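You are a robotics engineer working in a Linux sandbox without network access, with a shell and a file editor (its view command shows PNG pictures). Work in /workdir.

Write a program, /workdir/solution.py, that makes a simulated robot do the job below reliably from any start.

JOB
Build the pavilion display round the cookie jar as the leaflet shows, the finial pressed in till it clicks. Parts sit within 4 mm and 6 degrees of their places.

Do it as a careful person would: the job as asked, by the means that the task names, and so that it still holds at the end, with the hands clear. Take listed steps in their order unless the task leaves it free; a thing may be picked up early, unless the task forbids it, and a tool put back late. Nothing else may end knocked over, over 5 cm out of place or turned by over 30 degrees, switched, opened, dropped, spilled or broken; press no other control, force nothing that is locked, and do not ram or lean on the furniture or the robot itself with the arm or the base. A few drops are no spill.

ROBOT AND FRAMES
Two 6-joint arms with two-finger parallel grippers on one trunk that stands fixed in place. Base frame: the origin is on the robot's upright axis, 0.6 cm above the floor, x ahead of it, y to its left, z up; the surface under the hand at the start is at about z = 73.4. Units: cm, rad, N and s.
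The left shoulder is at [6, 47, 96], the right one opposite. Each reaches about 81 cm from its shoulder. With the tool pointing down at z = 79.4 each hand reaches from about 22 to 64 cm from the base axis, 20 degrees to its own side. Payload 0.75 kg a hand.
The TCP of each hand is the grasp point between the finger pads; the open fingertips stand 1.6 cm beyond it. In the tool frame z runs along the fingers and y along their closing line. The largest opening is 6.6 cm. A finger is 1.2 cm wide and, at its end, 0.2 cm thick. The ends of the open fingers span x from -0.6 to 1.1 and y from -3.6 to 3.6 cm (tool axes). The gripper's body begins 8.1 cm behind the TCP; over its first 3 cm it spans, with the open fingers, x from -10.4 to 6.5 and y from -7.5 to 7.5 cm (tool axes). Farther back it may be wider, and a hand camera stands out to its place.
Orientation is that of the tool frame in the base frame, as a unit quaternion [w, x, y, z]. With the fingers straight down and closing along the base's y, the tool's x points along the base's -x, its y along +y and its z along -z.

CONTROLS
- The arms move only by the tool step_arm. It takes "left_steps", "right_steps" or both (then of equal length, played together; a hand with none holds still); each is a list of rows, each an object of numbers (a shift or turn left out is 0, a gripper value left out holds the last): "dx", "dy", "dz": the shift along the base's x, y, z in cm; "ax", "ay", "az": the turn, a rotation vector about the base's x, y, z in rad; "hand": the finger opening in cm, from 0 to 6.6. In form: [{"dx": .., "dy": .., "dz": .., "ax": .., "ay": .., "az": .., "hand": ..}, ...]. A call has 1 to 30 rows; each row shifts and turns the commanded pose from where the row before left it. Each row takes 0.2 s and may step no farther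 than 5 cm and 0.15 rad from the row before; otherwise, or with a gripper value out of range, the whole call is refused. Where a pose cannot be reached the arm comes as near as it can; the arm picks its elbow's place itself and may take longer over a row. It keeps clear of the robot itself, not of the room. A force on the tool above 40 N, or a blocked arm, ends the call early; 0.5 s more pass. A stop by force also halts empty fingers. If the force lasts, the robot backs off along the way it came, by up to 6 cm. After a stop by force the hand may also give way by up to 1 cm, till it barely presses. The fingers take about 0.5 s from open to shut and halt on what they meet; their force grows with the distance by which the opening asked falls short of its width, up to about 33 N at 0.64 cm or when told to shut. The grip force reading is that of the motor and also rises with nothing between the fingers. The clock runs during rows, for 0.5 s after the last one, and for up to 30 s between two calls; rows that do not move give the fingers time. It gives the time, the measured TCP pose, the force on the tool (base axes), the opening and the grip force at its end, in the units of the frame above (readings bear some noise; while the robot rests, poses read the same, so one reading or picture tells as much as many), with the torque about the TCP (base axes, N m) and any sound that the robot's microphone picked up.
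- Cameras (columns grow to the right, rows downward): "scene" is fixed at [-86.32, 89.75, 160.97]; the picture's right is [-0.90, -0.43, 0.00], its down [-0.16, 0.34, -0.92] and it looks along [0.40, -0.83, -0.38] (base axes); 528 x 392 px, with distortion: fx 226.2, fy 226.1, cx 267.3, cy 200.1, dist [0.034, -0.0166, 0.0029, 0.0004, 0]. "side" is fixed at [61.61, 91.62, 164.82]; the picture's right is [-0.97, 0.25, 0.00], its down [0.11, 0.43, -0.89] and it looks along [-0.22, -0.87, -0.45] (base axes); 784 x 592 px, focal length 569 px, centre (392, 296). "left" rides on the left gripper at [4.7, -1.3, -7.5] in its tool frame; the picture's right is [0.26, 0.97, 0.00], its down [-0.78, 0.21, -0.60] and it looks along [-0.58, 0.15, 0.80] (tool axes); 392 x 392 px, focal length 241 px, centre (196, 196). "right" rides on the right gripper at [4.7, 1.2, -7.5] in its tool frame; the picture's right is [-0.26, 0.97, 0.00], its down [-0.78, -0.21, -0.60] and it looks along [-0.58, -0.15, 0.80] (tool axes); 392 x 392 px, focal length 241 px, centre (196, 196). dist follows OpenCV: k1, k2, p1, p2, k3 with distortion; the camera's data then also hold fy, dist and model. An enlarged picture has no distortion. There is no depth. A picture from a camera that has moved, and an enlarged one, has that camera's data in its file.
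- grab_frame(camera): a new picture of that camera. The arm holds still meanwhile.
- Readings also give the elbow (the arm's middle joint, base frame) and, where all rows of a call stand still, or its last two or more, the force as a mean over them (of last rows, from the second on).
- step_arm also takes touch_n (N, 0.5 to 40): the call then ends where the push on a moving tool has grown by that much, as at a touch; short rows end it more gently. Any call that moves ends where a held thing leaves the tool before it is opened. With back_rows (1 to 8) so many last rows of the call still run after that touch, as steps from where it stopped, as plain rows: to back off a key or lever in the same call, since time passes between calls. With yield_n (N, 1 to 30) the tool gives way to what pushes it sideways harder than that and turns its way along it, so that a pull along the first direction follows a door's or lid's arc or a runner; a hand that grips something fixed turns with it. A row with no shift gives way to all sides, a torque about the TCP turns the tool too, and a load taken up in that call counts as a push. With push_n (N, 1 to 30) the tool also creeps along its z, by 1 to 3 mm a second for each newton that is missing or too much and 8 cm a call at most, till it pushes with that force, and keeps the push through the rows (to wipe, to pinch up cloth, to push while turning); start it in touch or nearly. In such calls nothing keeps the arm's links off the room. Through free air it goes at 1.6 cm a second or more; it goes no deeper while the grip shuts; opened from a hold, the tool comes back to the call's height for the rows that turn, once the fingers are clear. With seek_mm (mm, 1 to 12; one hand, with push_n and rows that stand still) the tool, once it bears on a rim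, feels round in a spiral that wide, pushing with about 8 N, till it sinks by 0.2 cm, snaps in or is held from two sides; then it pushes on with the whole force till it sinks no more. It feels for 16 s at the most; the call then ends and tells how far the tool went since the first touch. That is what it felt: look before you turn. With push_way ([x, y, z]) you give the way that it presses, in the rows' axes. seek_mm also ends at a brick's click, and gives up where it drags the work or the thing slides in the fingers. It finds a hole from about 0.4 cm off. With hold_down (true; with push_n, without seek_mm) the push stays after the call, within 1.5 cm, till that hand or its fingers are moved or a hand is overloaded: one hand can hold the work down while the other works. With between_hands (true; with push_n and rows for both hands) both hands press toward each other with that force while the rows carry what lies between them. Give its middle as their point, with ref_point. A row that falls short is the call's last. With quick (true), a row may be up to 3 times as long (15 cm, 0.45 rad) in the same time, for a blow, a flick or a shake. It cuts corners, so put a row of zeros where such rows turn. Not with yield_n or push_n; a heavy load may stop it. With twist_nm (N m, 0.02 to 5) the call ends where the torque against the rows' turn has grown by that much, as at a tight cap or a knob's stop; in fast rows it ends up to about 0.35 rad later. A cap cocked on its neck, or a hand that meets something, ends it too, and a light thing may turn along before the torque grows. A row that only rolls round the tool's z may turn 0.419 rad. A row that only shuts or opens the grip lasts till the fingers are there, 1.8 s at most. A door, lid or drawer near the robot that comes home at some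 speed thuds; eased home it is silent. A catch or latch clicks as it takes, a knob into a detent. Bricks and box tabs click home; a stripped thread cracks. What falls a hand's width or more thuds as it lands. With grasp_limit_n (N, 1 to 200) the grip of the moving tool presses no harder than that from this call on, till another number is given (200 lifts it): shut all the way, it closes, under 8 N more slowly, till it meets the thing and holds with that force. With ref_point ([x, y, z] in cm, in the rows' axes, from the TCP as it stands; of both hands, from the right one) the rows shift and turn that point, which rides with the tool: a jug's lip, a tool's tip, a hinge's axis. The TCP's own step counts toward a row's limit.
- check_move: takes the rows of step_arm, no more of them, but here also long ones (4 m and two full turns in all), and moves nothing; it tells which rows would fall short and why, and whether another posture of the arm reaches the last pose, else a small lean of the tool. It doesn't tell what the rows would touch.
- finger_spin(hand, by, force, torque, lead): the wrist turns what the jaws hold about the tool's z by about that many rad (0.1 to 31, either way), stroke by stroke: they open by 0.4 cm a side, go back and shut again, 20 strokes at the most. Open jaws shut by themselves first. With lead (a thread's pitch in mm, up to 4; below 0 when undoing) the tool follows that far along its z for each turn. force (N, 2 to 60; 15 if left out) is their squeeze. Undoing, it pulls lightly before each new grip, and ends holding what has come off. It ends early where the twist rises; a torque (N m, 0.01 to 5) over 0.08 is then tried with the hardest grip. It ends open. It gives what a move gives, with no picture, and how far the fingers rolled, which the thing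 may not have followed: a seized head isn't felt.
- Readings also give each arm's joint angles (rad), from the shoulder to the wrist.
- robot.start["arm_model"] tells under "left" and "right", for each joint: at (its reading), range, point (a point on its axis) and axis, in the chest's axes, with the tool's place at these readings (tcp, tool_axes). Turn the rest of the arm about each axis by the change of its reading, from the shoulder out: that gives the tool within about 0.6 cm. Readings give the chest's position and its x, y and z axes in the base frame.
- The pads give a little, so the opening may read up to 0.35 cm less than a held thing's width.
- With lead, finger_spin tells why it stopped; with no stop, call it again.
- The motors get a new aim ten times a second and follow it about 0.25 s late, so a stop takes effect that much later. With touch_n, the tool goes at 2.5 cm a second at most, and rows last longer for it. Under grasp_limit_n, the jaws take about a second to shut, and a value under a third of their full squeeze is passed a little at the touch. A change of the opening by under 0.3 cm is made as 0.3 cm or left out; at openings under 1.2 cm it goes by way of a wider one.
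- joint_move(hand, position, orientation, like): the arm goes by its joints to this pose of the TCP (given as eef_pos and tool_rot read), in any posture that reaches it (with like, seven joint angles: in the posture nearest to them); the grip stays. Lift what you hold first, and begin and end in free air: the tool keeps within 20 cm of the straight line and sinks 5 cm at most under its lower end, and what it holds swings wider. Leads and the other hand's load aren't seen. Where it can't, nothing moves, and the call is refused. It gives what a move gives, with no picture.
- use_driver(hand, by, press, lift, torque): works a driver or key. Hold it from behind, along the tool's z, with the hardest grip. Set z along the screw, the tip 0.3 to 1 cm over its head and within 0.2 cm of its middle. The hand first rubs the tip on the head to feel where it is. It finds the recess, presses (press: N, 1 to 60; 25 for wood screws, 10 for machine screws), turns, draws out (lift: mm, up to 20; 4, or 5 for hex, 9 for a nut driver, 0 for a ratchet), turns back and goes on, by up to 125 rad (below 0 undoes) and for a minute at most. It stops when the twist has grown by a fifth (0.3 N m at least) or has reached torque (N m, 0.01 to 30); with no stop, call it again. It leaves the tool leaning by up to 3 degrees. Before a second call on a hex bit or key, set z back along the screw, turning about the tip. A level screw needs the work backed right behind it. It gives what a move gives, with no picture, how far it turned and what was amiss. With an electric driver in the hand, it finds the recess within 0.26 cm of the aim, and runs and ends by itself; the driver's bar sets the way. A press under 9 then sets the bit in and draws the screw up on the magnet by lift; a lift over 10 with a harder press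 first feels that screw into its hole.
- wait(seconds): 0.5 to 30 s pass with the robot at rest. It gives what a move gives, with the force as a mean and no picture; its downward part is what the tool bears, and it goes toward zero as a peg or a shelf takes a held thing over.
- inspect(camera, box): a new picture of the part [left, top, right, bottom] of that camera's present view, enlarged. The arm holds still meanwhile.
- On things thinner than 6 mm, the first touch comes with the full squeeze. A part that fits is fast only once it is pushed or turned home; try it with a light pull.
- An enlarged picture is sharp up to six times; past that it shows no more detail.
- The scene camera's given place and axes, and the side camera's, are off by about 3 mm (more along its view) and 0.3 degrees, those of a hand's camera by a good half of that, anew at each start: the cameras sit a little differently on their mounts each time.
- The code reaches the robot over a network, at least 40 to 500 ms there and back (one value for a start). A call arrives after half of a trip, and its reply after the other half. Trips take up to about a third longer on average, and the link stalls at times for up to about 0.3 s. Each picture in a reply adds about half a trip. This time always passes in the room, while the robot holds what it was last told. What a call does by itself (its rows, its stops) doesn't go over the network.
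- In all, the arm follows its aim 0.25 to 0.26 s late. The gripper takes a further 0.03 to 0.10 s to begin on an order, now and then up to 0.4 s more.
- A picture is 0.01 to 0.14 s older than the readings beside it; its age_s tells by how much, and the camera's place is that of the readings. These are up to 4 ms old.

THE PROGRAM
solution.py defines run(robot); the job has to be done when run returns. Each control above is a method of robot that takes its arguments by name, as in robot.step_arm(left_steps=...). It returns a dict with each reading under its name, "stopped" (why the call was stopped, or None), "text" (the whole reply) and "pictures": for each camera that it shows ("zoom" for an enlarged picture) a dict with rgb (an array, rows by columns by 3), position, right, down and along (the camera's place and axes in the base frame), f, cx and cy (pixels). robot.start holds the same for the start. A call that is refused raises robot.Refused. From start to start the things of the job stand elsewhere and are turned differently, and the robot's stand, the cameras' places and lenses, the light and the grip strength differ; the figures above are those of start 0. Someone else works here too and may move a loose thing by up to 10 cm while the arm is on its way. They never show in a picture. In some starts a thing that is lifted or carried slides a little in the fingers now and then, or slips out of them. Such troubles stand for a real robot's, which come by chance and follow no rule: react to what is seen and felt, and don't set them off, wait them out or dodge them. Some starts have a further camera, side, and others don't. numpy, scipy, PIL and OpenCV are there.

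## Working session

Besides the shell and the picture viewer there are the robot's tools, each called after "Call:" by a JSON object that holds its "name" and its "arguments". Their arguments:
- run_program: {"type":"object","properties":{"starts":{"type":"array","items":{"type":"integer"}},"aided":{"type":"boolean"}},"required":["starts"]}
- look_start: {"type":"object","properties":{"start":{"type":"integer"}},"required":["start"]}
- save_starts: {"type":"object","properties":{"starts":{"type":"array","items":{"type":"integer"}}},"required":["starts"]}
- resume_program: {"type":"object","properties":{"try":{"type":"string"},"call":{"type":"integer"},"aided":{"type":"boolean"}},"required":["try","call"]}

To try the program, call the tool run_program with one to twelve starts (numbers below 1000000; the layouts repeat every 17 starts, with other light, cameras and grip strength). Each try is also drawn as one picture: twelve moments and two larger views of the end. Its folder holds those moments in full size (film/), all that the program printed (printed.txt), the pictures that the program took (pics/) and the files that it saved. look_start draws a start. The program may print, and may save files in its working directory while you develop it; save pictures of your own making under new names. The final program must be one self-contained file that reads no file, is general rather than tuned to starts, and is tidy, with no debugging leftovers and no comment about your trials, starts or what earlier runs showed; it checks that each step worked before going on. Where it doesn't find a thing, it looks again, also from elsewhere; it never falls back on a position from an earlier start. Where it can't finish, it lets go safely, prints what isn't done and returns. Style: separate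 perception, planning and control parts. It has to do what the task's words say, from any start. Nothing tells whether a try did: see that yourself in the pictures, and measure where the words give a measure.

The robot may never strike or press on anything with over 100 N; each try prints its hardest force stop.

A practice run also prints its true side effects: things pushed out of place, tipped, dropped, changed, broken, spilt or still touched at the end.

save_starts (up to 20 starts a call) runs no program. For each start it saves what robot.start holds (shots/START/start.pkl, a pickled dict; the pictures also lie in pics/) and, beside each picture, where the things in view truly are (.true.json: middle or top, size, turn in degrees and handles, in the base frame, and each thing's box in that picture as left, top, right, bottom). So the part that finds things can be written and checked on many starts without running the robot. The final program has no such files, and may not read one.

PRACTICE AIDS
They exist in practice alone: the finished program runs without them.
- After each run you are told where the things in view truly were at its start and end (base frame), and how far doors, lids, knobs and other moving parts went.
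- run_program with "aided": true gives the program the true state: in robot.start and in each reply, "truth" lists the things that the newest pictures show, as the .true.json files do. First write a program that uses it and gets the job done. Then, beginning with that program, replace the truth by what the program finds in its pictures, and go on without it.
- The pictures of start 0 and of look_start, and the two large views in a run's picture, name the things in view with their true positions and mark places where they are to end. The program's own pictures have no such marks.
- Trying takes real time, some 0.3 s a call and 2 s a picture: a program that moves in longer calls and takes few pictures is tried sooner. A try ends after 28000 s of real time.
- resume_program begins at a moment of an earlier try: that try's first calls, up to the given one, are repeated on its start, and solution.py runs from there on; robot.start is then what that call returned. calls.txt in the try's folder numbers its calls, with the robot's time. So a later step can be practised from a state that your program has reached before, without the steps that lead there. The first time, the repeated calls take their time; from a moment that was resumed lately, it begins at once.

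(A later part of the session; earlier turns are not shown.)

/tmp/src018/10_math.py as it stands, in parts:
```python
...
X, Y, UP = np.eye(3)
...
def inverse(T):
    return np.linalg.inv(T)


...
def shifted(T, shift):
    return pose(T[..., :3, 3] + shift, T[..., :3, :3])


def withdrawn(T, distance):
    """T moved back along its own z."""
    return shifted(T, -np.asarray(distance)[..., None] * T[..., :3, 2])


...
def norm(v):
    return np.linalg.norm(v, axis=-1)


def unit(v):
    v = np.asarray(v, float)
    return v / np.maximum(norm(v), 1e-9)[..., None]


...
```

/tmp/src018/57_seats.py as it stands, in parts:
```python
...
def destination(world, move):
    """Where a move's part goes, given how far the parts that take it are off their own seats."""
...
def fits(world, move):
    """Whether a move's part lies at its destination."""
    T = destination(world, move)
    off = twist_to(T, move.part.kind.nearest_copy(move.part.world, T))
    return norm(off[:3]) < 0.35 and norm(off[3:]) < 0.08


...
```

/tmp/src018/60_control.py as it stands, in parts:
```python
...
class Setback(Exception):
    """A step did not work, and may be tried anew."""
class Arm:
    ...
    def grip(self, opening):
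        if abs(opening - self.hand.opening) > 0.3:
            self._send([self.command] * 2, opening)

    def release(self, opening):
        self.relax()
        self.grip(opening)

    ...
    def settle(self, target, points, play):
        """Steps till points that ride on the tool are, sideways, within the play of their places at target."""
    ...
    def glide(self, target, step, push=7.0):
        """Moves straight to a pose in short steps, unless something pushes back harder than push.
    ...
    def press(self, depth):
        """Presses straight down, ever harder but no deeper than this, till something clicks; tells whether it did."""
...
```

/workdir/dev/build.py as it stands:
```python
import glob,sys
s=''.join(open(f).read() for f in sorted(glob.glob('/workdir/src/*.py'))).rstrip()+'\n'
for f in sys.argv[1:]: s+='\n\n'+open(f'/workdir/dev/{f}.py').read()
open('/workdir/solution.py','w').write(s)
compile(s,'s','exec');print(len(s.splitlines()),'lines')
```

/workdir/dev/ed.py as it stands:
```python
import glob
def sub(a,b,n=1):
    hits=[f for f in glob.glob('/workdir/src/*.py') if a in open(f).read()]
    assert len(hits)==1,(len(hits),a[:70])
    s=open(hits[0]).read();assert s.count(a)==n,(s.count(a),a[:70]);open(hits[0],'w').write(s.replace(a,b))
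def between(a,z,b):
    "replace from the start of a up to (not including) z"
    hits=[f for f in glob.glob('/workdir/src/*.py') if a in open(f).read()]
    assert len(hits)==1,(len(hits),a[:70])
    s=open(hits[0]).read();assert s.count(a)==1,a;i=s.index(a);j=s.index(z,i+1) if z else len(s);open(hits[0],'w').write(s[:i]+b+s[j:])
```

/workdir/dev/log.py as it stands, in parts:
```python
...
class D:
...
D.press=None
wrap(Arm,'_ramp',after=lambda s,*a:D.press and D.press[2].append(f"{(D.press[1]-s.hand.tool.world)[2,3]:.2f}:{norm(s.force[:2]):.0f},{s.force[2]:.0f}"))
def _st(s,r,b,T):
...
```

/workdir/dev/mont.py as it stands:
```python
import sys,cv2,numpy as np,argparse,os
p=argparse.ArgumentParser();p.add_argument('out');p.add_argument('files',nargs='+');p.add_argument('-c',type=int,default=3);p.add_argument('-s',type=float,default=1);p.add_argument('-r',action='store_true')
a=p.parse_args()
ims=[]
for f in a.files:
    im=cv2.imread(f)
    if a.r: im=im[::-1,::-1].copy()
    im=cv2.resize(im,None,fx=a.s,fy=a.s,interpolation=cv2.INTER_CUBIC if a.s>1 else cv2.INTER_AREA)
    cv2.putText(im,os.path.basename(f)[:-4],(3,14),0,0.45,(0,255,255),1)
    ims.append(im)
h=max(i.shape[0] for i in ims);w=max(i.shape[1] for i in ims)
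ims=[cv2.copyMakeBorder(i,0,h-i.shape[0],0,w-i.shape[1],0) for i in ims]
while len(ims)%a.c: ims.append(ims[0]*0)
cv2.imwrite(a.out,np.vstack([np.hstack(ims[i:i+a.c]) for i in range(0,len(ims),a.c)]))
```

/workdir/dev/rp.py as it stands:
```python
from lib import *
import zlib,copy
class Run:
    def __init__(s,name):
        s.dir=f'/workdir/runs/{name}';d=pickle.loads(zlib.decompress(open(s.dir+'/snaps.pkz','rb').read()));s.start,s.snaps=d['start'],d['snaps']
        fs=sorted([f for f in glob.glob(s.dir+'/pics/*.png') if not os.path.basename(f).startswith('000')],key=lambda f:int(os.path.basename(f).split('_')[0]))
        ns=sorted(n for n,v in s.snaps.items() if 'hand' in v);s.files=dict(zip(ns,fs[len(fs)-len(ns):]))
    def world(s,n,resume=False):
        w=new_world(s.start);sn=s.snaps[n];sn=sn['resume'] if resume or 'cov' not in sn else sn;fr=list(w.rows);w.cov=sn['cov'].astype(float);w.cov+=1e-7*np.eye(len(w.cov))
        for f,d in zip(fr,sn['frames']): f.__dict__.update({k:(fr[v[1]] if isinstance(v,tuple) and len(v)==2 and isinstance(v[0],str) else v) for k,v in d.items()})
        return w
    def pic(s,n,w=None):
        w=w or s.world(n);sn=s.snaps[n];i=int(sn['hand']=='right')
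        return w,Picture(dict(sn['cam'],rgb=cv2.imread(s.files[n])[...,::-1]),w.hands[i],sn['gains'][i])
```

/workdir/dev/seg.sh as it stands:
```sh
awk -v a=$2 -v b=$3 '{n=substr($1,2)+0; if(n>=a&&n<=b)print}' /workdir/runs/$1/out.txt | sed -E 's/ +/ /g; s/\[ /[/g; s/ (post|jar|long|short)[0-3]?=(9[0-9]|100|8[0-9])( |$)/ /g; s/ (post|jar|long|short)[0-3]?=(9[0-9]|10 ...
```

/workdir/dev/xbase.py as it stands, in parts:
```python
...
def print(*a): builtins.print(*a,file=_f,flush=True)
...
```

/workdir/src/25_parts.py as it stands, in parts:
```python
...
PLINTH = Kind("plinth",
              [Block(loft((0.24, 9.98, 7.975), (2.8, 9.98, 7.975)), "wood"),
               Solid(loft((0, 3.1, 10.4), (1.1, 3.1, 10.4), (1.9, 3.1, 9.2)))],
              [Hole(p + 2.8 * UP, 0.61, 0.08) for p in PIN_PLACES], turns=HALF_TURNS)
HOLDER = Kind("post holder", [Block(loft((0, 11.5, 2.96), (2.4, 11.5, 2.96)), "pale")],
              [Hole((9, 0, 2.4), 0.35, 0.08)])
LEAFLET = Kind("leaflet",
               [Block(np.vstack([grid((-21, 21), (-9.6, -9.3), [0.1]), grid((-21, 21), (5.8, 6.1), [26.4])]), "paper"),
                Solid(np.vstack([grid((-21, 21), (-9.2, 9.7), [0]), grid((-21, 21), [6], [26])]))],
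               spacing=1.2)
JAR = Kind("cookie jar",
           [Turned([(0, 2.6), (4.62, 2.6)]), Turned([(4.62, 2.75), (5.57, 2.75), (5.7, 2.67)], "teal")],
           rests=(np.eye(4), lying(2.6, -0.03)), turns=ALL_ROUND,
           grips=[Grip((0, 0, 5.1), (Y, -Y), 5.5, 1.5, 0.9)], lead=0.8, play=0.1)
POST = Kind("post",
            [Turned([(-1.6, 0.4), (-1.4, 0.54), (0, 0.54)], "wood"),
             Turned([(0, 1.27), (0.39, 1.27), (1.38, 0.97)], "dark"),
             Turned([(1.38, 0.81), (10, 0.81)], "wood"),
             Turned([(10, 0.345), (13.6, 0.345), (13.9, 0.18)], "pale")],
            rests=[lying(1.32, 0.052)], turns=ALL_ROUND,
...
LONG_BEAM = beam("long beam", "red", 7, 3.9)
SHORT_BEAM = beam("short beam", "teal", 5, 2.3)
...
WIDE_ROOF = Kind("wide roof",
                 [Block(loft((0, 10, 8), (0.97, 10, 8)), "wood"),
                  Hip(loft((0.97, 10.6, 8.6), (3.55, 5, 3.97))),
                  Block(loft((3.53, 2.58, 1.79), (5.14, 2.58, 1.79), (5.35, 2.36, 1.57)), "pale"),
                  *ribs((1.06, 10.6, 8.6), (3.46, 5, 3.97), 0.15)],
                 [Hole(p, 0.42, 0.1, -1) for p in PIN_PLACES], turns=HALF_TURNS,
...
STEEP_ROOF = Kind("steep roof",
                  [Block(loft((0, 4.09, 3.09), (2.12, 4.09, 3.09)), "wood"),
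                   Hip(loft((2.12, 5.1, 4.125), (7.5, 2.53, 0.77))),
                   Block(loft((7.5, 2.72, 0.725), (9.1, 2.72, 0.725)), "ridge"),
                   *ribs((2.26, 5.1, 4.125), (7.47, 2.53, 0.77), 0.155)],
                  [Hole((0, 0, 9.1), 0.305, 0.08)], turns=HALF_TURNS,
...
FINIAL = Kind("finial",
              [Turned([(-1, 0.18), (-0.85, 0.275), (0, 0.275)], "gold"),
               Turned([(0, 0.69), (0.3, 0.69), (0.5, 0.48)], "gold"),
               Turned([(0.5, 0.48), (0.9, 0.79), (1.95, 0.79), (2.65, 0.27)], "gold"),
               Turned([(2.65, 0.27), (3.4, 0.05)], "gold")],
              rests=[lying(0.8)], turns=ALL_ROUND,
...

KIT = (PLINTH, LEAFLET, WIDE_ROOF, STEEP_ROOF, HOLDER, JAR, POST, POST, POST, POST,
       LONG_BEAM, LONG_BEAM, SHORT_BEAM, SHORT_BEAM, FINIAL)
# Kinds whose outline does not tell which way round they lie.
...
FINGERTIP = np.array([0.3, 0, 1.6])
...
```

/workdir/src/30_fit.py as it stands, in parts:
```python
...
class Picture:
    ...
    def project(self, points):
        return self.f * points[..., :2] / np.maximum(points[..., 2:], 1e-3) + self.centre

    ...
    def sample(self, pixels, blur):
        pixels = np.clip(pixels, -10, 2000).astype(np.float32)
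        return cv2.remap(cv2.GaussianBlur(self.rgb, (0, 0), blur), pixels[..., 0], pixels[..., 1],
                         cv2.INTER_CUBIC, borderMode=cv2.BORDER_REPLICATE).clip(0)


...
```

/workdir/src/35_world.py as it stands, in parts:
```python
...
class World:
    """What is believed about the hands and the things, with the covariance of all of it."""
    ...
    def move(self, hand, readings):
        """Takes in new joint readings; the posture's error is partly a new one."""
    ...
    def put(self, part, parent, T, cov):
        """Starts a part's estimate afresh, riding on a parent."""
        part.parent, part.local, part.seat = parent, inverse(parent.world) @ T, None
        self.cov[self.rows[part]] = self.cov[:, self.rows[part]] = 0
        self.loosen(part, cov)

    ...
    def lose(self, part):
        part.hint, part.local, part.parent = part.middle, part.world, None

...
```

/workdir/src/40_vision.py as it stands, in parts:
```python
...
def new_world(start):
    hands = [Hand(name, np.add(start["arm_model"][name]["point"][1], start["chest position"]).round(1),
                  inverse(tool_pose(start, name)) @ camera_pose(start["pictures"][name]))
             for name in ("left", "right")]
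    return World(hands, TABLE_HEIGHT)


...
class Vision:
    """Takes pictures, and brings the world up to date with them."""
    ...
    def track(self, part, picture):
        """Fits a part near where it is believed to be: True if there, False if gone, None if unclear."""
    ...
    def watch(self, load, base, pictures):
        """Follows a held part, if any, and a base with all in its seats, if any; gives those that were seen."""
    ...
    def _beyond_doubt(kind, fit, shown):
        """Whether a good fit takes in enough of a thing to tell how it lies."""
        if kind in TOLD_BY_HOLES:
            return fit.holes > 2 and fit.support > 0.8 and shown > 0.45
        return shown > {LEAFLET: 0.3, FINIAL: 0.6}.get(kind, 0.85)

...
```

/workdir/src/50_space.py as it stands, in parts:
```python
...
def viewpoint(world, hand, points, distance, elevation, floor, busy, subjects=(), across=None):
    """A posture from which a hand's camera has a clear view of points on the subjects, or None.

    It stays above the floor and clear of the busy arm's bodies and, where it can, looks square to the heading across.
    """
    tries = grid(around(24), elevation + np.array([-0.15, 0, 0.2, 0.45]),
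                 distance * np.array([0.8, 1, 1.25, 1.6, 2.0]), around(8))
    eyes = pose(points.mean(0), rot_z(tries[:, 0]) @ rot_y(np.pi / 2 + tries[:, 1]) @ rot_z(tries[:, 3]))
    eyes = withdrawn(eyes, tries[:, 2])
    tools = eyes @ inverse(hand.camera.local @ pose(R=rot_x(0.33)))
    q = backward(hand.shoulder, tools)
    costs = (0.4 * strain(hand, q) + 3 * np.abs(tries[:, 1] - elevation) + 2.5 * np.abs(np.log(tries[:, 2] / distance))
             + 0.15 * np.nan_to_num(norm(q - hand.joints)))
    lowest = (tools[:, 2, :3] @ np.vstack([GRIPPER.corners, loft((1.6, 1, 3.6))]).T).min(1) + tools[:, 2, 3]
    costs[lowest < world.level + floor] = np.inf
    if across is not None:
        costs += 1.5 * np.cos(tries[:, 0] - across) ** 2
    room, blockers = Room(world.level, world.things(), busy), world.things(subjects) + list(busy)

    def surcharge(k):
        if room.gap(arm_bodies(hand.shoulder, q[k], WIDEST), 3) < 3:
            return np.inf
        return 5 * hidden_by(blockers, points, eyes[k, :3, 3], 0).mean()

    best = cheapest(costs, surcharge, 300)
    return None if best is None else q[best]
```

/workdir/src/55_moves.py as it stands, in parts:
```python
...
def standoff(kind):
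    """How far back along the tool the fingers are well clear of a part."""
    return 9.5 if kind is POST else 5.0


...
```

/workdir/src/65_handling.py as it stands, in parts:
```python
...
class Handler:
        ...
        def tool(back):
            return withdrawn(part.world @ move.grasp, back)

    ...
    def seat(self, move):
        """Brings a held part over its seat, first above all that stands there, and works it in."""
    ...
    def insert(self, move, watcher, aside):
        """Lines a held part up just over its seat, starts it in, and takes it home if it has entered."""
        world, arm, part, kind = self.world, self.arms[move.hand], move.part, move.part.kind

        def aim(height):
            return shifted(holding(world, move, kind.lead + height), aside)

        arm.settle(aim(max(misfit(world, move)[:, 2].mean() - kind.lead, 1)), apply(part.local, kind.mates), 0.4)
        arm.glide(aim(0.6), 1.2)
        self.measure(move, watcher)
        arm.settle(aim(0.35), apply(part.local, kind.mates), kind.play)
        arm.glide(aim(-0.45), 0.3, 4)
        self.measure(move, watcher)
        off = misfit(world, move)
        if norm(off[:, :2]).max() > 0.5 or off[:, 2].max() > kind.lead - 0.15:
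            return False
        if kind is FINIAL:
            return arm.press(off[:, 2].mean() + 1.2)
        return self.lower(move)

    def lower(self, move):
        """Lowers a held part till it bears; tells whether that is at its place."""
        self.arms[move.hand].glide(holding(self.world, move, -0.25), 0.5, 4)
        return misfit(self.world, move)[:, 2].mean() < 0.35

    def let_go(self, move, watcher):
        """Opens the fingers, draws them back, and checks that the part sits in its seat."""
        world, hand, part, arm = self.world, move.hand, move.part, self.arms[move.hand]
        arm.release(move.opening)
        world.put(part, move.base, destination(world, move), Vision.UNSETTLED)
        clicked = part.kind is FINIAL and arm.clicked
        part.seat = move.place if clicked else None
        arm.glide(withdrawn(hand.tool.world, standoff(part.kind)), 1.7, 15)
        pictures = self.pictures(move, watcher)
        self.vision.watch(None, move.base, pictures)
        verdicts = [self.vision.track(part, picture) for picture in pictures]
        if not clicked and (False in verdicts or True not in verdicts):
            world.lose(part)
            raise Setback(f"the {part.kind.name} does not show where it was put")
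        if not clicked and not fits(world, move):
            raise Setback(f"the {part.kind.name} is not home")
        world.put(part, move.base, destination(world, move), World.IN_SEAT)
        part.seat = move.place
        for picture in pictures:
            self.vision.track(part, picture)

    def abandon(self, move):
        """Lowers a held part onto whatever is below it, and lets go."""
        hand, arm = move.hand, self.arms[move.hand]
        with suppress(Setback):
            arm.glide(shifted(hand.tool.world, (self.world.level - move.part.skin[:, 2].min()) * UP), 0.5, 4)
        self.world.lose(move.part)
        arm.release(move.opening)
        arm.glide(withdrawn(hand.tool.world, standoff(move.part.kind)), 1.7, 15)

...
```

View /tmp/m1.png

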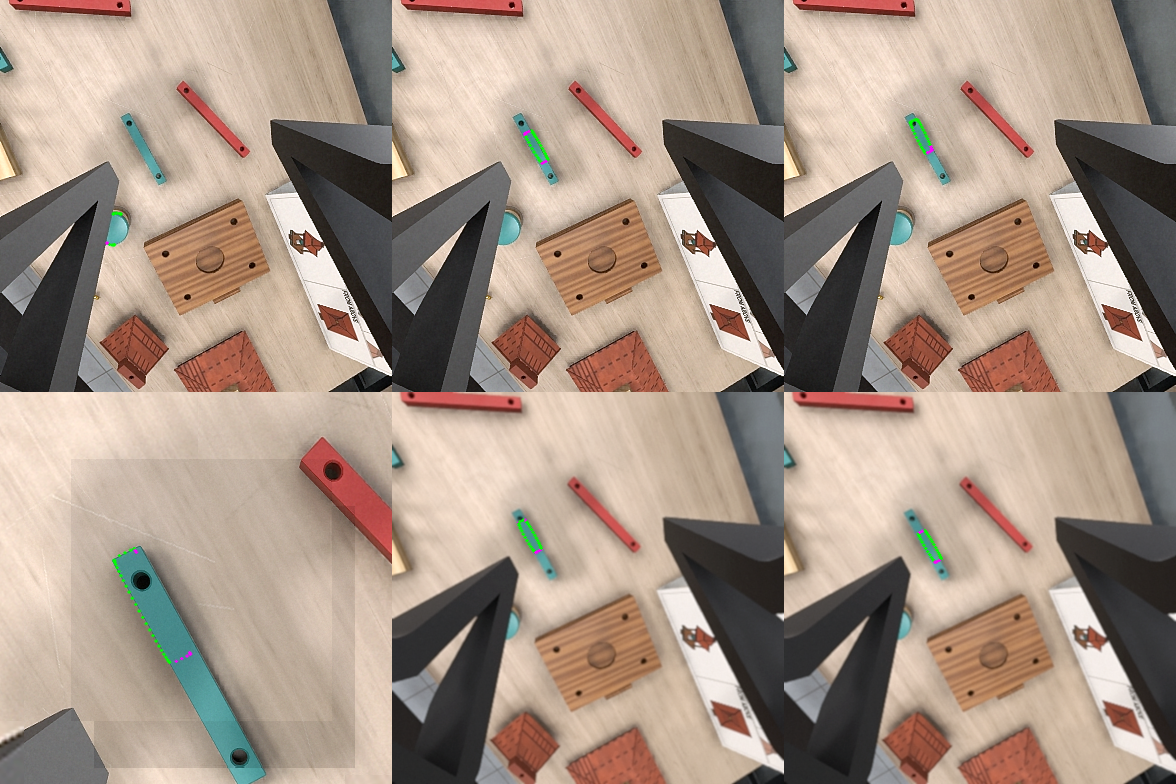

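```bash
cd /workdir/dev; for k in plinth leafle wide steep jar finial; do echo $k $(cat ../runs/01[678]_*/out.txt | grep -o "SPOT:$k[0-9]*" | sed "s/SPOT:$k//" | sort -n); done; python - <<'E'
from ed import *
sub('''KIT = (PLINTH, LEAFLET, WIDE_ROOF, STEEP_ROOF, HOLDER, JAR, POST, POST, POST, POST,
       LONG_BEAM, LONG_BEAM, SHORT_BEAM, SHORT_BEAM, FINIAL)''','''KIT = (PLINTH, LEAFLET, WIDE_ROOF, STEEP_ROOF, HOLDER, POST, POST, POST, POST,
       LONG_BEAM, LONG_BEAM, SHORT_BEAM, SHORT_BEAM, JAR, FINIAL)''')
sub('''        return shown > {LEAFLET''','''        if kind is JAR:
            return fit.support > 0.88 and shown > 0.85
        return shown > {LEAFLET''')
E
sh seg.sh 018_start170015 675 800 160 | grep -v "see \|settle"; grep -E "^\[(74[0-9])\]" ../runs/018_start170015/steps.txt | sed -E 's/ +/ /g'; grep -E "^\[(109[0-6])\]" ../runs/018_start170007/steps.txt | sed -E 's/ +/ /g'
```

```text
plinth 86 89 97 97 97 98 98 98 99 99 99 99 99 99 99 99 99 100 100 100 100 100 100 100 100 100 100 100 100 100 100 100 100 100
leafle 72 75 76 77 83 85 86 87 87 90 92 93 93 96 96 96 97 97 98 98 98 98 98 99 99 99 99 100 100 100 100 100 100 100 100 100 100 100
wide 97 97 98 99 99 99 99 99 99 99 99 99 99 99 99 100 100 100 100 100 100 100 100 100 100 100 100 100 100 100
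steep 84 86 87 87 88 89 89 90 91 92 95 99 99 100 100 100 100 100 100 100 100 100 100 100 100 100 100 100 100 100
jar 75 79 96 97 98 98 98 99 99 99 99 99 99 99 99 99 99 99 99 99 100 100 100 100 100 100 100 100 100 100 100 100 100 100 100
finial 82 85 89 89 90 90 93 94 94 95 95 96 97 97 97 98 98 98 98 98 98 99 99 100 100 100 100 100 100 100 100 100 100 100 100 100 100 100 100 100 100 100 100 100
[677] glide 0.21 3 [-0.04 -0.06 -0.22] [-0.7 -0.6 -7. ]
[679] DONE [-0.07 0.13 -0.01 -0. 0. -0. ]
[679] PICK finial right cost 3.7 lean 0.60>0.97 open 3.8 at [32.81 -12.33 74.5 ] to plinth [-0. -0. 28.7] t=1095 real=1174 cpu=53
[682] LOSE finial
[683] SETBACK the finial is not where it was
[683] PICK finial right cost 7.5 lean 0.45>0.45 open 6.6 at [31.13 -20.67 74.49] to table [45.25 -66.93 0.8 ] t=1106 real=1185 cpu=57
[688] glide -0.26 2 [-0.1 -0.04 -0.26] [2.1 3.4 3.1]
[692] glide -0.36 3 [-0.16 -0.22 -0.28] [7.7 9.7 -1.5]
[697] held 4.28
[699] glide 0.01 2 [-0.04 0.05 -0.01] [6.7 8.2 -6.5]
[699] LAY finial right cost 7.5 lean 0.45>0.45 open 6.6 at [30.97 -20.52 75.77] to table [45.25 -66.93 0.8 ] t=1136 real=1199 cpu=57
[706] glide -0.34 2 [-0.08 0.05 -0.35] [3.7 -1.5 3.2]
[707] glide 0.11 1 [-0.17 -0. 0.09] [-14.8 8.3 10.4]
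[713] glide 0.16 4 [-0. -0.01 -0.18] [5.9 -3. -5.5]
[714] PICK finial right cost 2.9 lean 0.90>0.67 open 3.8 at [45.83 -65.96 74.48] to plinth [-0. -0. 28.7] t=1166 real=1219 cpu=58
[720] glide -0.05 2 [-0.03 0.08 -0.17] [-0.6 0.9 2.3]
[724] glide 0.08 3 [0.1 0.08 -0.04] [15.2 -1.3 -7.3]
[725] held 1.46
[728] glide -0.16 3 [0.23 0.13 0.16] [-3.3 -0.5 -4.5]
[728] SET finial right cost 2.9 lean 0.89>0.67 open 3.8 at [46.09 -65.85 75.93] to plinth [-0. -0. 28.7] t=1190 real=1232 cpu=58
[735] glide 0.12 1 [0.09 0.08 -0.09] [14.5 1.1 4.2]
[737] misfit [0.07 0.13 3.87] inhand [-0.13 0.02 -0.04 0.01 0.02 0. ]
[739] glide -0.06 2 [0.06 -0.06 -0.06] [14.3 0.1 2.3]
[741] misfit [-0.08 0.14 1.57] inhand [-0.2 0.01 0.02 0. 0.1 0. ]
[745] glide 0.49 3 [0.06 0.09 0.49] [-2.9 -1.2 4.9]
[747] misfit [0.04 0.18 1.02] inhand [-0.24 0.02 0.05 0. 0.14 0. ]
[747] RETRY finial
[750] glide -0.05 3 [-0.03 -0.03 0.05] [-1.3 0.5 -7.3]
[752] misfit [0.07 0.08 2.39] inhand [-0.21 0.01 0. 0. 0.11 0. ]
[753] glide -0.13 1 [0.09 -0.04 -0.13] [3.5 -0.2 5.2]
[755] misfit [0.02 0.04 1.39] inhand [-0.25 0.01 0.06 -0. 0.12 0. ]
[759] glide 0.42 4 [0.08 0.09 0.42] [3.5 -2.1 10.2]
[761] misfit [0.08 0.15 1.02] inhand [-0.26 0.01 0.06 -0. 0.15 0. ]
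[761] RETRY finial
[764] glide 0.03 3 [0.04 0.02 -0.03] [0. 0. -6.5]
[766] misfit [0.16 0.06 2.29] inhand [-0.21 0.01 0.01 0. 0.1 0. ]
[767] glide -0.07 1 [0.06 0. -0.07] [2.2 1.3 4.1]
[769] misfit [0.16 -0.09 1.47] inhand [-0.24 0.01 0.06 0. 0.11 0. ]
[773] glide 0.42 4 [0.05 0.04 0.43] [0.2 -1.7 9.4]
[775] misfit [0.17 -0.03 1.01] inhand [-0.24 0.01 0.06 -0. 0.14 0. ]
[775] RETRY finial
[778] glide 0.01 3 [-0.04 0.02 -0.01] [-1.5 0.2 -6.9]
[780] misfit [0.22 -0.09 2.33] inhand [-0.18 -0.01 0. -0. 0.09 0. ]
[781] glide -0.04 1 [0.14 0.05 -0.09] [3.1 -0.7 4.8]
[783] misfit [0.08 0.13 1.43] inhand [-0.15 -0.03 0.05 -0. 0.05 -0. ]
[787] glide -0.09 2 [0.05 -0.04 -0.1 ] [15.4 0.5 3.6]
[789] misfit [-0.12 0.22 0.47] inhand [-0.22 -0.01 0.06 -0. 0.11 -0. ]
[800] !! step_arm None ['heard: snap']
[742] r [ 41.41 -33.29 106.15] [-0.02 0.03 -0.13] [-0.02 -0.38 -0.08] [ 0.19 -2.34 -0.38 -0.1 0.51 0.3 ] [14.8 0.7 3.3] 0.064
[743] r [ 41.4 -33.28 105.72] [0.07 0.08 0.12] [ 0.17 -0.39 -0.17] [ 0.17 -0.25 0.21 -0.25 0.15 -0.19] [ 0.5 -2.5 8.5] 0.064
[744] r [ 41.41 -33.28 105.54] [0.06 0.09 0.3 ] [ 0.25 -0.59 0. ] [ 0.13 -0.01 0.5 -0.42 0.23 -0.17] [ 2.4 -1.1 9.7] 0.064
[748] r [ 41.45 -33.17 106.53] [ 0.1 0.01 -0.39] [-0.05 0.3 -0.03] [ 0.1 -0.79 -0.74 0.17 0.42 0.25] [-13.4 -2.1 -7. ] 0.064
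[749] r [ 41.45 -33.17 106.84] [ 0.12 0.01 -0.34] [-0.08 0.14 -0.18] [ 0.11 -2.72 -1. 0.24 0.84 0.28] [-0.7 0.1 -7.1] 0.064
[1090] l [ 46.38 -13.87 105.62] [ 0.14 0.13 -0.32] [0.6 0.22 0.11] [ 0.01 -0.6 -0.39 0.49 -0.33 -0.51] [-10.3 18.4 -3.6] 0.050
[1091] l [ 46.38 -13.87 105.62] [ 0.17 0.16 -0.24] [0.38 0.36 0.35] [-0.24 -3.24 0.35 0.73 -0.89 -0.65] [ 5.6 -10.3 -1.8] 0.050
[1092] l [ 46.46 -13.79 105.1 ] [0.07 0. 0.13] [-0.11 -0.26 -0.11] [-0.31 -3.21 0.39 0.68 -0.65 -0.79] [ 12.9 -20.6 2.1] 0.050
[1093] l [ 46.42 -13.83 104.95] [-0.12 -0.04 -0.12] [ 0.09 -0.13 -0.1 ] [-0.19 -3.12 -0.05 0.22 -0.39 -0.44] [ 10.9 -21.5 1.9] 0.050
```

```bash
cd /workdir/runs; python ../dev/mont.py /tmp/m.jpg 018_start170015/f0740.jpg 018_start170015/f0741.jpg 018_start170015/f0747.jpg -c 3 -s 0.85; sed -n '/^class Solid/,/^class Hole/p' ../src/20_solids.py
```

```text
class Solid:
    """A convex body. One without a material is not looked for in pictures."""

    def __init__(self, corners, material=None):
        self.corners, self.material = np.array(corners, float), material
        hull = ConvexHull(self.corners)
        self.triangles = self.corners[hull.simplices]
        self.planes = np.unique(hull.equations.round(5), axis=0)
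        self.middle = (self.corners.min(0) + self.corners.max(0)) / 2
        self.radius = norm(self.corners - self.middle).max()

    def distance(self, points):
        """A lower bound on the distance from each point; below zero inside."""
        return (points @ self.planes[:, :3].T + self.planes[:, 3]).max(-1)

    def hides(self, points, eye, swell):
        """Whether the solid, swollen by so much, lies between each point and the eye."""
        a = points @ self.planes[:, :3].T + (self.planes[:, 3] - swell)
        b = self.planes[:, :3] @ eye + self.planes[:, 3] - swell
        t = a / np.where(np.abs(a - b) < 1e-9, 1e-9, a - b)
        enter = np.where(a > 0, t, 0).max(1)
        leave = np.where(b > 0, t, 1).min(1)
        return (enter < leave) & ~((a > 0) & (b > 0)).any(1)

    def surface(self, spacing):
        points = []
        for a, b, c in self.triangles:
            count = int(1.5 * norm([b - a, c - a, c - b]).max() / spacing) + 1
            i, j = np.tril_indices(count + 1)
            points.append(a + (np.outer(i, b - a) + np.outer(j, c - b)) / count)
        points = np.vstack([self.corners] + points)
        return points[np.unique(np.rint(points / spacing) @ (1e6, 1e3, 1), return_index=True)[1]]


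class Block(Solid):
    """A solid with straight edges."""

    TRIM = 0.1

    def __init__(self, corners, material=None):
        super().__init__(corners, material)
        on = np.abs(self.corners @ self.planes[:, :3].T + self.planes[:, 3]) < 1e-3
        self.edges = [(self.corners[i], self.corners[j], self.planes[on[i] & on[j]])
                      for i, j in itertools.combinations(range(len(on)), 2)
                      if (on[i] & on[j]).sum() == 2]

    def outline(self, eye, spacing):
        """Yields points, tangents and outward normals of the silhouette from the eye."""
        for a, b, faces in self.edges:
            front = faces[:, :3] @ eye + faces[:, 3] > 0
            if front[0] != front[1]:
                yield segment(a, b, faces[:, :3].sum(0), spacing, self.TRIM)


class Hip(Block):
    """A hipped roof. Ribs cover its sloping edges, so only the level ones are outlined."""

    TRIM = 0.5

    def __init__(self, corners):
        super().__init__(corners, "tile")
        self.edges = [e for e in self.edges if e[0][2] == e[1][2]]


class Turned(Solid):
    """A solid of revolution with the profile (z, radius) about the z of a frame."""

    def __init__(self, profile, material=None, frame=np.eye(4)):
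        super().__init__(apply(frame, [(r * np.cos(a), r * np.sin(a), z)
                                       for z, r in profile for a in around(12)]), material)
        self.frame, self.profile = frame, np.array(profile, float)
        step = np.diff(self.profile, axis=0)
        self.normals = np.vstack([(-1, 0), unit(np.c_[-step[:, 1], step[:, 0]]), (1, 0)])

    def outline(self, eye, spacing):
        R = self.frame[:3, :3]
        for points, tangents, normals in self._outline(apply(inverse(self.frame), eye), spacing):
            yield apply(self.frame, points), tangents @ R.T, normals @ R.T

    def _outline(self, eye, spacing):
        off_axis = max(norm(eye[:2]), 1e-6)
        for k, (z, r) in enumerate(self.profile):
            points, tangents, radial = circle(z * UP, r, spacing)
            below, above = (nz * UP + nr * radial for nz, nr in self.normals[k:k + 2])
            keep = (((eye - points) * below).sum(1) > 0) != (((eye - points) * above).sum(1) > 0)
            yield points[keep], tangents[keep], (below + above)[keep]
        for (z0, r0), (z1, r1), (nz, nr) in zip(self.profile, self.profile[1:], self.normals[1:]):
            cosine = (r0 + (z0 - eye[2]) * nz / nr) / off_axis
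            if abs(cosine) < 1:
                for radial in rot_z(heading(eye) + np.arccos(cosine) * np.array([-1, 1])) @ X:
                    yield segment(r0 * radial + z0 * UP, r1 * radial + z1 * UP,
                                  nz * UP + nr * radial, spacing, 0.03)


class Hole:
```

View /tmp/m.jpg

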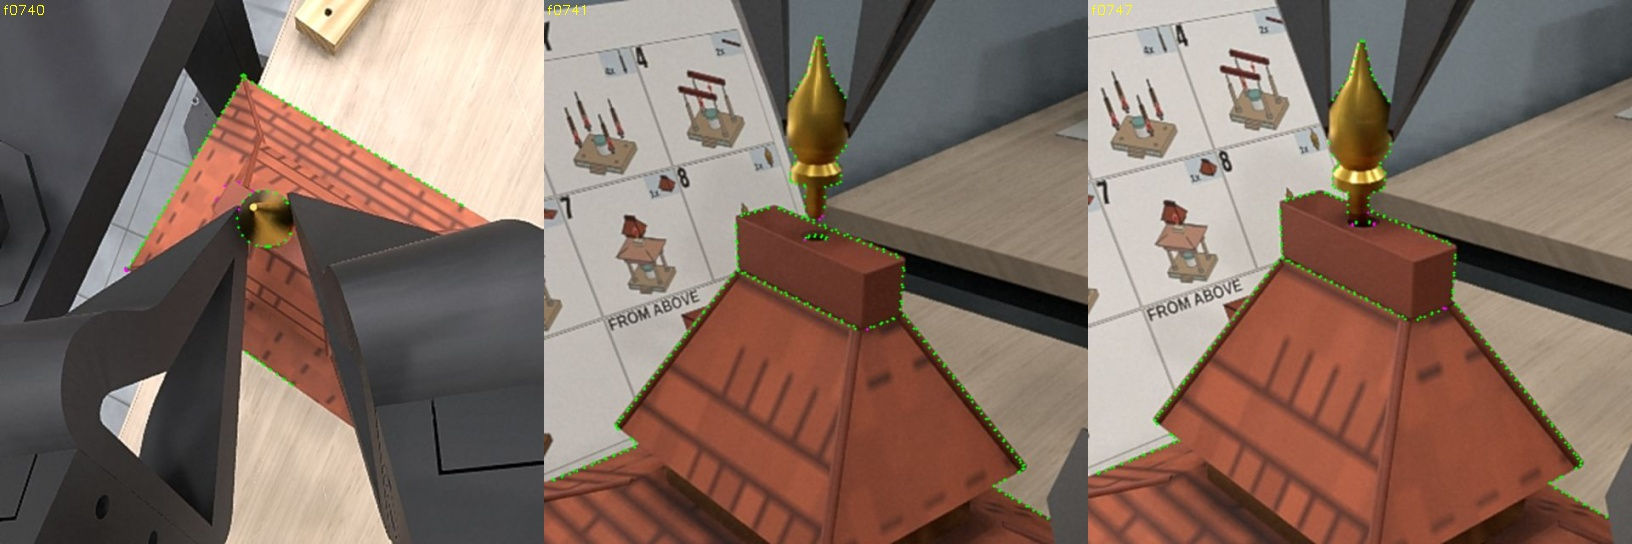

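```bash
cd /workdir/dev; cp -r ../src /tmp/srcold; sed -i 's/HOLDER, POST, POST, POST, POST,/HOLDER, JAR, POST, POST, POST, POST,/; s/SHORT_BEAM, JAR, FINIAL)/SHORT_BEAM, FINIAL)/' /tmp/srcold/25_parts.py
python - <<'E'
s=open('rp.py').read()
s=s.replace("w=new_world(s.start);sn=","""global KIT
        KIT=KIT_OLD if s.dir.split('/')[-1]<'019' else KIT_NEW
        w=new_world(s.start);KIT=KIT_NEW;sn=""").replace("class Run:","KIT_NEW=KIT;KIT_OLD=KIT[:5]+(JAR,)+KIT[5:-2]+KIT[-1:]\nclass Run:")
open('rp.py','w').write(s)
E
cat > t22.py <<'E'
from rp import *
C=[]
for name in sys.argv[1:]:
    R=Run(name);c=[]
    for n in sorted(R.files):
        w=R.world(n);sn=R.snaps[n];p=w.parts[-1];h=w.hands[sn['hand']=='right']
        if p.parent is w.table:
            T=inverse(h.camera.world)@p.world;d=norm(T[:3,3])
            if d<17 and abs(unit(T[:3,3])@T[:3,2])<.25 and norm(T[:2,3]/T[2,3])<.5: c.append((d,n))
    if c:
        n=min(c)[1];w,pic=R.pic(n);p=w.parts[-1];Vision(None,w).track(p,pic);T=inverse(pic.hand.camera.world)@p.world;x=unit(np.cross(T[:3,2],T[:3,3]))
        G=T[:3,3]+np.arange(3.7,-1.3,-.01)[:,None,None]*T[:3,2]+np.arange(-1,1.001,.01)[:,None]*x
        im=pic.sample(pic.project(G),.3).clip(0,255).astype(np.uint8)[...,::-1].copy();C.append(im)
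m=np.mean(C+[c[:,::-1] for c in C],0);C=[m.astype(np.uint8)]+C[:5]
b=np.log(m[...,2]+4)-np.log(m[...,0]+4)
print([(round(3.7-i/100,1),round(np.argmax(np.diff(m[i,100:,0]))/100+.005,2)) for i in range(30,480,10)])
for im in C:
    for s in FINIAL.solids: cv2.polylines(im,[np.c_[100+s.profile[:,1]*100,370-s.profile[:,0]*100].astype(np.int32)],False,(0,255,0))
cv2.imwrite('/tmp/m.png',np.hstack(C))
E
python t22.py $(cd ../runs; ls -d 01[678]_* | sort -V) | sed 's/np.float64//g; s/[()]//g'
```

```text
[3.4, 0.11, 3.3, 0.12, 3.2, 0.14, 3.1, 0.16, 3.0, 0.18, 2.9, 0.2, 2.8, 0.24, 2.7, 0.26, 2.6, 0.29, 2.5, 0.36, 2.4, 0.4, 2.3, 0.5, 2.2, 0.56, 2.1, 0.64, 2.0, 0.72, 1.9, 0.78, 1.8, 0.78, 1.7, 0.78, 1.6, 0.78, 1.5, 0.78, 1.4, 0.76, 1.3, 0.78, 1.2, 0.78, 1.1, 0.78, 1.0, 0.76, 0.9, 0.76, 0.8, 0.7, 0.7, 0.62, 0.6, 0.54, 0.5, 0.48, 0.4, 0.57, 0.3, 0.68, 0.2, 0.68, 0.1, 0.68, 0.0, 0.7, -0.1, 0.57, -0.2, 0.28, -0.3, 0.29, -0.4, 0.29, -0.5, 0.3, -0.6, 0.29, -0.7, 0.29, -0.8, 0.29, -0.9, 0.26, -1.0, 0.2]
```

View /tmp/m.png

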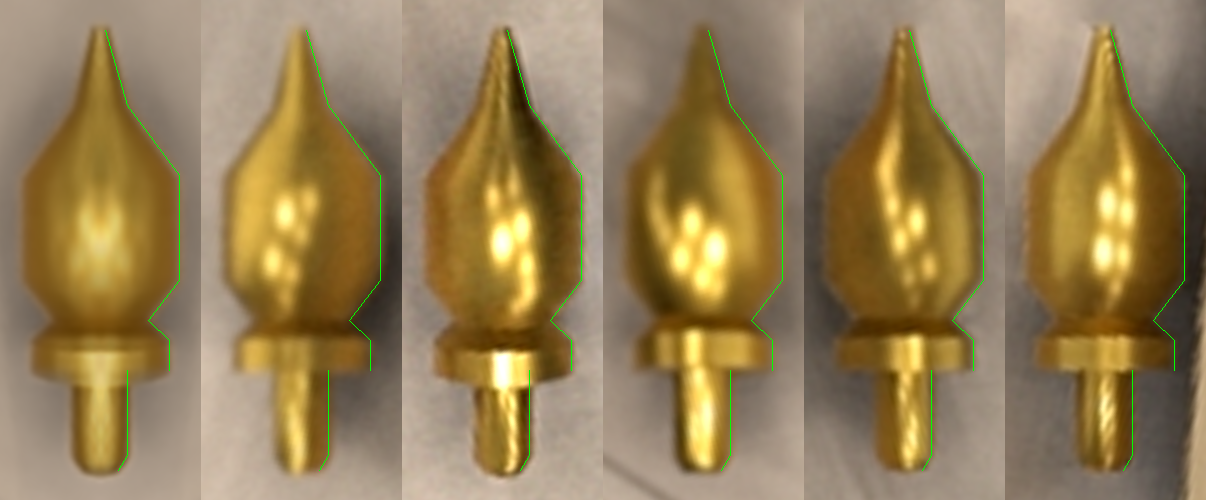

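```bash
cd /workdir/dev; python - <<'E'
from ed import *
sub('(0.9, 0.79), (1.95, 0.79), (2.65, 0.27)]','(0.9, 0.79), (1.9, 0.79), (2.6, 0.28)]')
sub('[(2.65, 0.27), (3.4, 0.05)]','[(2.6, 0.28), (3.4, 0.07)]')
sub('''looks square to the heading across.''','''looks aslant to the heading across.''')
sub('costs += 1.5 * np.cos(tries[:, 0] - across) ** 2','costs += 3 * (np.abs(np.cos(tries[:, 0] - across)) - 0.75) ** 2')
sub('''        if norm(off[:, :2]).max() > 0.5 or off[:, 2].max() > kind.lead - 0.15:
            return False
        if kind is FINIAL:
            return arm.press(off[:, 2].mean() + 1.2)
        return self.lower(move)
''','''        return norm(off[:, :2]).max() < 0.5 and off[:, 2].max() < kind.lead - 0.15 and self.lower(move)
''')
between('    def let_go(self','    def abandon(self','''    def press_home(self, move):
        """Shuts the open fingers higher up, on the finial's spike, and presses on its shoulder till it clicks."""
        hand, arm = move.hand, self.arms[move.hand]
        higher = shifted(hand.tool.world, 1.8 * UP)
        arm.glide(higher, 0.9, 15)
        arm.settle(higher, [FINGERTIP], 0.12)
        arm.grip(0)
        arm.press(1.5)
        arm.release(move.opening)

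    def let_go(self, move, watcher):
        """Opens the fingers, draws them back, and checks that the part sits in its seat."""
        world, hand, part, arm = self.world, move.hand, move.part, self.arms[move.hand]
        arm.release(move.opening)
        world.put(part, move.base, destination(world, move), Vision.UNSETTLED)
        if part.kind is FINIAL and not arm.clicked:
            self.press_home(move)
        clicked = part.kind is FINIAL and arm.clicked
        part.seat = move.place if clicked else None
        arm.glide(withdrawn(hand.tool.world, standoff(part.kind)), 1.7, 15)
        pictures = self.pictures(move, watcher)
        self.vision.watch(None, move.base, pictures)
        verdicts = [self.vision.track(part, picture) for picture in pictures]
        if not clicked and (False in verdicts or True not in verdicts):
            world.lose(part)
            raise Setback(f"the {part.kind.name} does not show where it was put")
        if not clicked and (part.kind is FINIAL or not fits(world, move)):
            raise Setback(f"the {part.kind.name} is not home")
        world.put(part, move.base, destination(world, move), World.IN_SEAT)
        part.seat = move.place
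        for picture in pictures:
            self.vision.track(part, picture)

''')
E
cat > res.py <<'E'
"res.py RUN CALL: writes dev/rs.py, a suffix that restores the state at a PICK"
from rp import *
import base64
R=Run(sys.argv[1]);n=int(sys.argv[2]);s=R.snaps[n]['resume']
st=dict(R.start);st.pop('truth',None)
b=base64.b64encode(zlib.compress(pickle.dumps((s,st),4),9)).decode()
open('rs.py','w').write(f"D.state,D.start=pickle.loads(zlib.decompress(base64.b64decode('{b}')))\nD.maxset=3\n"+("KIT=KIT[:5]+(JAR,)+KIT[5:-2]+KIT[-1:]\n" if sys.argv[1]<'019' else ''))
E
python - <<'E'
s=open('log.py').read()
s=s.replace('''{s.force[2]:.0f}"))''','''{s.force[2]:.0f},{s.hand.opening:.2f}"))''')
open('log.py','w').write(s)
E
python res.py 018_start170013 687; python build.py log rs; grep "PICK finial" ../runs/018_start{39,170003,170007,170015}/out.txt | cut -c1-110
```

```text
2415 lines
../runs/018_start39/out.txt:[136] PICK finial right cost 6.3 lean 0.30>0.30 open 3.8 at [ 30.28 -15.73  75.26]
../runs/018_start39/out.txt:[788] PICK finial right cost 2.1 lean 0.60>0.97 open 3.8 at [ 27.91 -35.85  75.23]
../runs/018_start170003/out.txt:[730] PICK finial right cost 2.4 lean 0.45>1.12 open 3.8 at [ 31.04 -11.9   75
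../runs/018_start170007/out.txt:[1055] PICK finial left cost 3.6 lean 0.45>1.12 open 3.8 at [42.52 22.53 74.32
../runs/018_start170015/out.txt:[679] PICK finial right cost 3.7 lean 0.60>0.97 open 3.8 at [ 32.81 -12.33  74
../runs/018_start170015/out.txt:[683] PICK finial right cost 7.5 lean 0.45>0.45 open 6.6 at [ 31.13 -20.67  74
../runs/018_start170015/out.txt:[714] PICK finial right cost 2.9 lean 0.90>0.67 open 3.8 at [ 45.83 -65.96  74
```

Call:
{"name": "resume_program", "arguments": {"try": "018_start170013", "call": 687, "aided": true}}

```text
start 170013: the program ran to its end; ended at 994 s after 73 calls; force stops 0; side effects: none; picture: runs/019_start170013/film.png
truly, at the start (base frame, cm): pavilion plinth middle [35.4, -21.1, 74.9], turned 83.0 degrees; post middle [33.9, 13.9, 82.0], turned -77.0 degrees; post middle [34.9, 9.5, 82.0], turned -77.0 degrees; post middle [36.0, 5.2, 82.0], turned -77.0 degrees; post middle [37.0, 0.8, 82.0], turned -77.0 degrees; cookie jar middle [52.3, -35.4, 76.3], turned -141.0 degrees; long beam middle [49.6, -20.8, 74.3], turned -83.0 degrees; long beam middle [61.2, -3.6, 74.3], turned -103.0 degrees; short beam middle [45.8, 21.8, 74.3], turned -27.0 degrees; short beam middle [51.4, 5.7, 74.3], turned -95.0 degrees; wide roof middle [44.4, -56.3, 76.2], turned -99.0 degrees; steep roof middle [26.5, -59.1, 78.0], turned 162.0 degrees; finial middle [60.3, -21.8, 74.3], turned -24.0 degrees; post holder middle [36.0, 5.2, 74.7], turned -77.0 degrees
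truly, at the end (base frame, cm): pavilion plinth middle [35.4, -21.1, 74.9], turned 83.0 degrees; post middle [28.4, -27.4, 82.4], turned -161.0 degrees; post middle [38.4, -28.5, 82.4], turned -157.0 degrees; post middle [30.0, -13.5, 82.4], turned -111.0 degrees; post middle [39.9, -14.6, 82.4], turned -86.0 degrees; cookie jar middle [34.1, -21.1, 78.3], turned -126.0 degrees; long beam middle [39.2, -21.5, 87.1], turned -96.0 degrees; long beam middle [29.3, -20.4, 87.1], turned 84.0 degrees; short beam middle [35.0, -14.1, 88.7], turned 173.0 degrees; short beam middle [33.4, -28.0, 88.7], turned 174.0 degrees; wide roof middle [34.1, -21.1, 92.2], turned 83.0 degrees; steep roof middle [34.1, -21.1, 97.6], turned -97.0 degrees; finial middle [34.1, -21.1, 103.4], turned -98.0 degrees
The pavilion is built, and the finial has clicked in.
```

```bash
cd /workdir/dev; sh seg.sh 019_start170013 20 80 400; cd ../runs/019_start170013; ls *.jpg | tr '\n' ' '; python ../../dev/mont.py /tmp/m.jpg $(ls f*.jpg | tail -4) -c 4 -s 0.55
```

```text
[20] see #20l plinth=84w/0.16(-1.3,-0.2,-0.1) leafle=89w wide=94 steep=86 finial=100w/0.12(0.1,-0.3,0.0)
[21] glide 0.17 1 [-0.1 -0.04 -0.16] [9.5 3.7 -0.2]
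[23] see #23l plinth=96w/0.17(-1.4,-0.1,-0.1) wide=99 steep=95 finial=100w/0.05(0.0,-0.3,-0.0) #22r plinth=81w/0.20(-1.4,-0.2,-0.1) steep=69 finial=99w/0.02(-0.0,-0.2,-0.0)
[23] misfit [-0.12 0.09 3.82] inhand [-0.19 0. -0.18 -0. -0. -0. ]
[25] glide -0.16 2 [-0.16 -0.03 -0.17] [1.8 -1.9 3.3]
[27] see #27l plinth=93w wide=100 steep=93 finial=94w/0.06(-0.1,-0.2,-0.1) #26r plinth=90 steep=86 finial=92w/0.02(-0.1,-0.2,-0.1)
[27] misfit [-0.15 -0.03 1.35] inhand [-0.21 0.01 -0.21 -0. 0. -0. ]
[35] settle False 8 [0.07 -0.05 0.09]
[38] glide -0.23 3 [0.02 0. -0.24] [-1.3 -0.1 3. ]
[40] see #40l plinth=93w wide=100 steep=94 finial=100w/0.03(-0.0,-0.2,-0.0) #39r plinth=69/0.17(-1.4,-0.1,-0.1) steep=92 finial=92w/0.04(-0.0,-0.2,-0.0)
[40] misfit [0.02 -0.05 0.29] inhand [-0.2 0.01 -0.21 0. -0.01 -0. ]
[43] glide 0.32 3 [0.05 -0.04 0.35] [8. -1.1 4.5]
[43] letgo [0.07 -0.01 0.11]
[48] glide 0.04 3 [0.04 0.01 -0.04] [1.1 1.8 -7.4]
[63] !! step_arm None ['heard: snap']
[64] press True -0.05:2,-1,0.10 -0.04:5,2,0.10 -0.07:4,3,0.08 -0.05:3,4,0.08 -0.06:5,7,0.08 -0.05:4,8,0.08 -0.05:2,10,0.08 -0.00:4,13,0.08 -0.02:2,14,0.08 -0.02:2,15,0.08 -0.02:2,17,0.08 -0.00:2,18,0.08 -0.00:3,19,0.08 0.03:2,20,0.05 0.02:9,6,0.08
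[69] glide 0.01 3 [-0.13 -0. -0.1 ] [3.7 1.5 -5.9]
[71] see #71l plinth=94w steep=96 finial=96 #70r plinth=89w/0.19(-1.4,-0.1,-0.1) wide=97 steep=77 finial=93
[71] see #71l finial=92 #70r finial=97 #71l finial=94 #70r finial=96
[71] DONE [-0.01 -0.02 -0. -0. 0. 0. ]
[73] BELIEF [('plinth', [34.01, -21.23, 74.79]), ('leafle', [70.17, -50.21, 86.71]), ('wide', [33.98, -21.31, 92.09]), ('steep', [33.95, -21.29, 97.52]), ('holder', [36.11, 4.87, 74.6]), ('jar', [33.94, -21.29, 78.26]), ('post0', [39.87, -14.94, 82.35]), ('post1', [30.0, -13.67, 82.36]), ('post2', [38.1, -28.84, 82.33]), ('post3', [28.17, -27.53, 82.33]), ('long0', [29.1, -20.6, 87.01]), ('long1',
[73] END t=994 real=406 cpu=6
f0004.jpg f0007.jpg f0016.jpg f0020.jpg f0022.jpg f0023.jpg f0026.jpg f0027.jpg f0039.jpg f0040.jpg f0070.jpg f0071.jpg 
```

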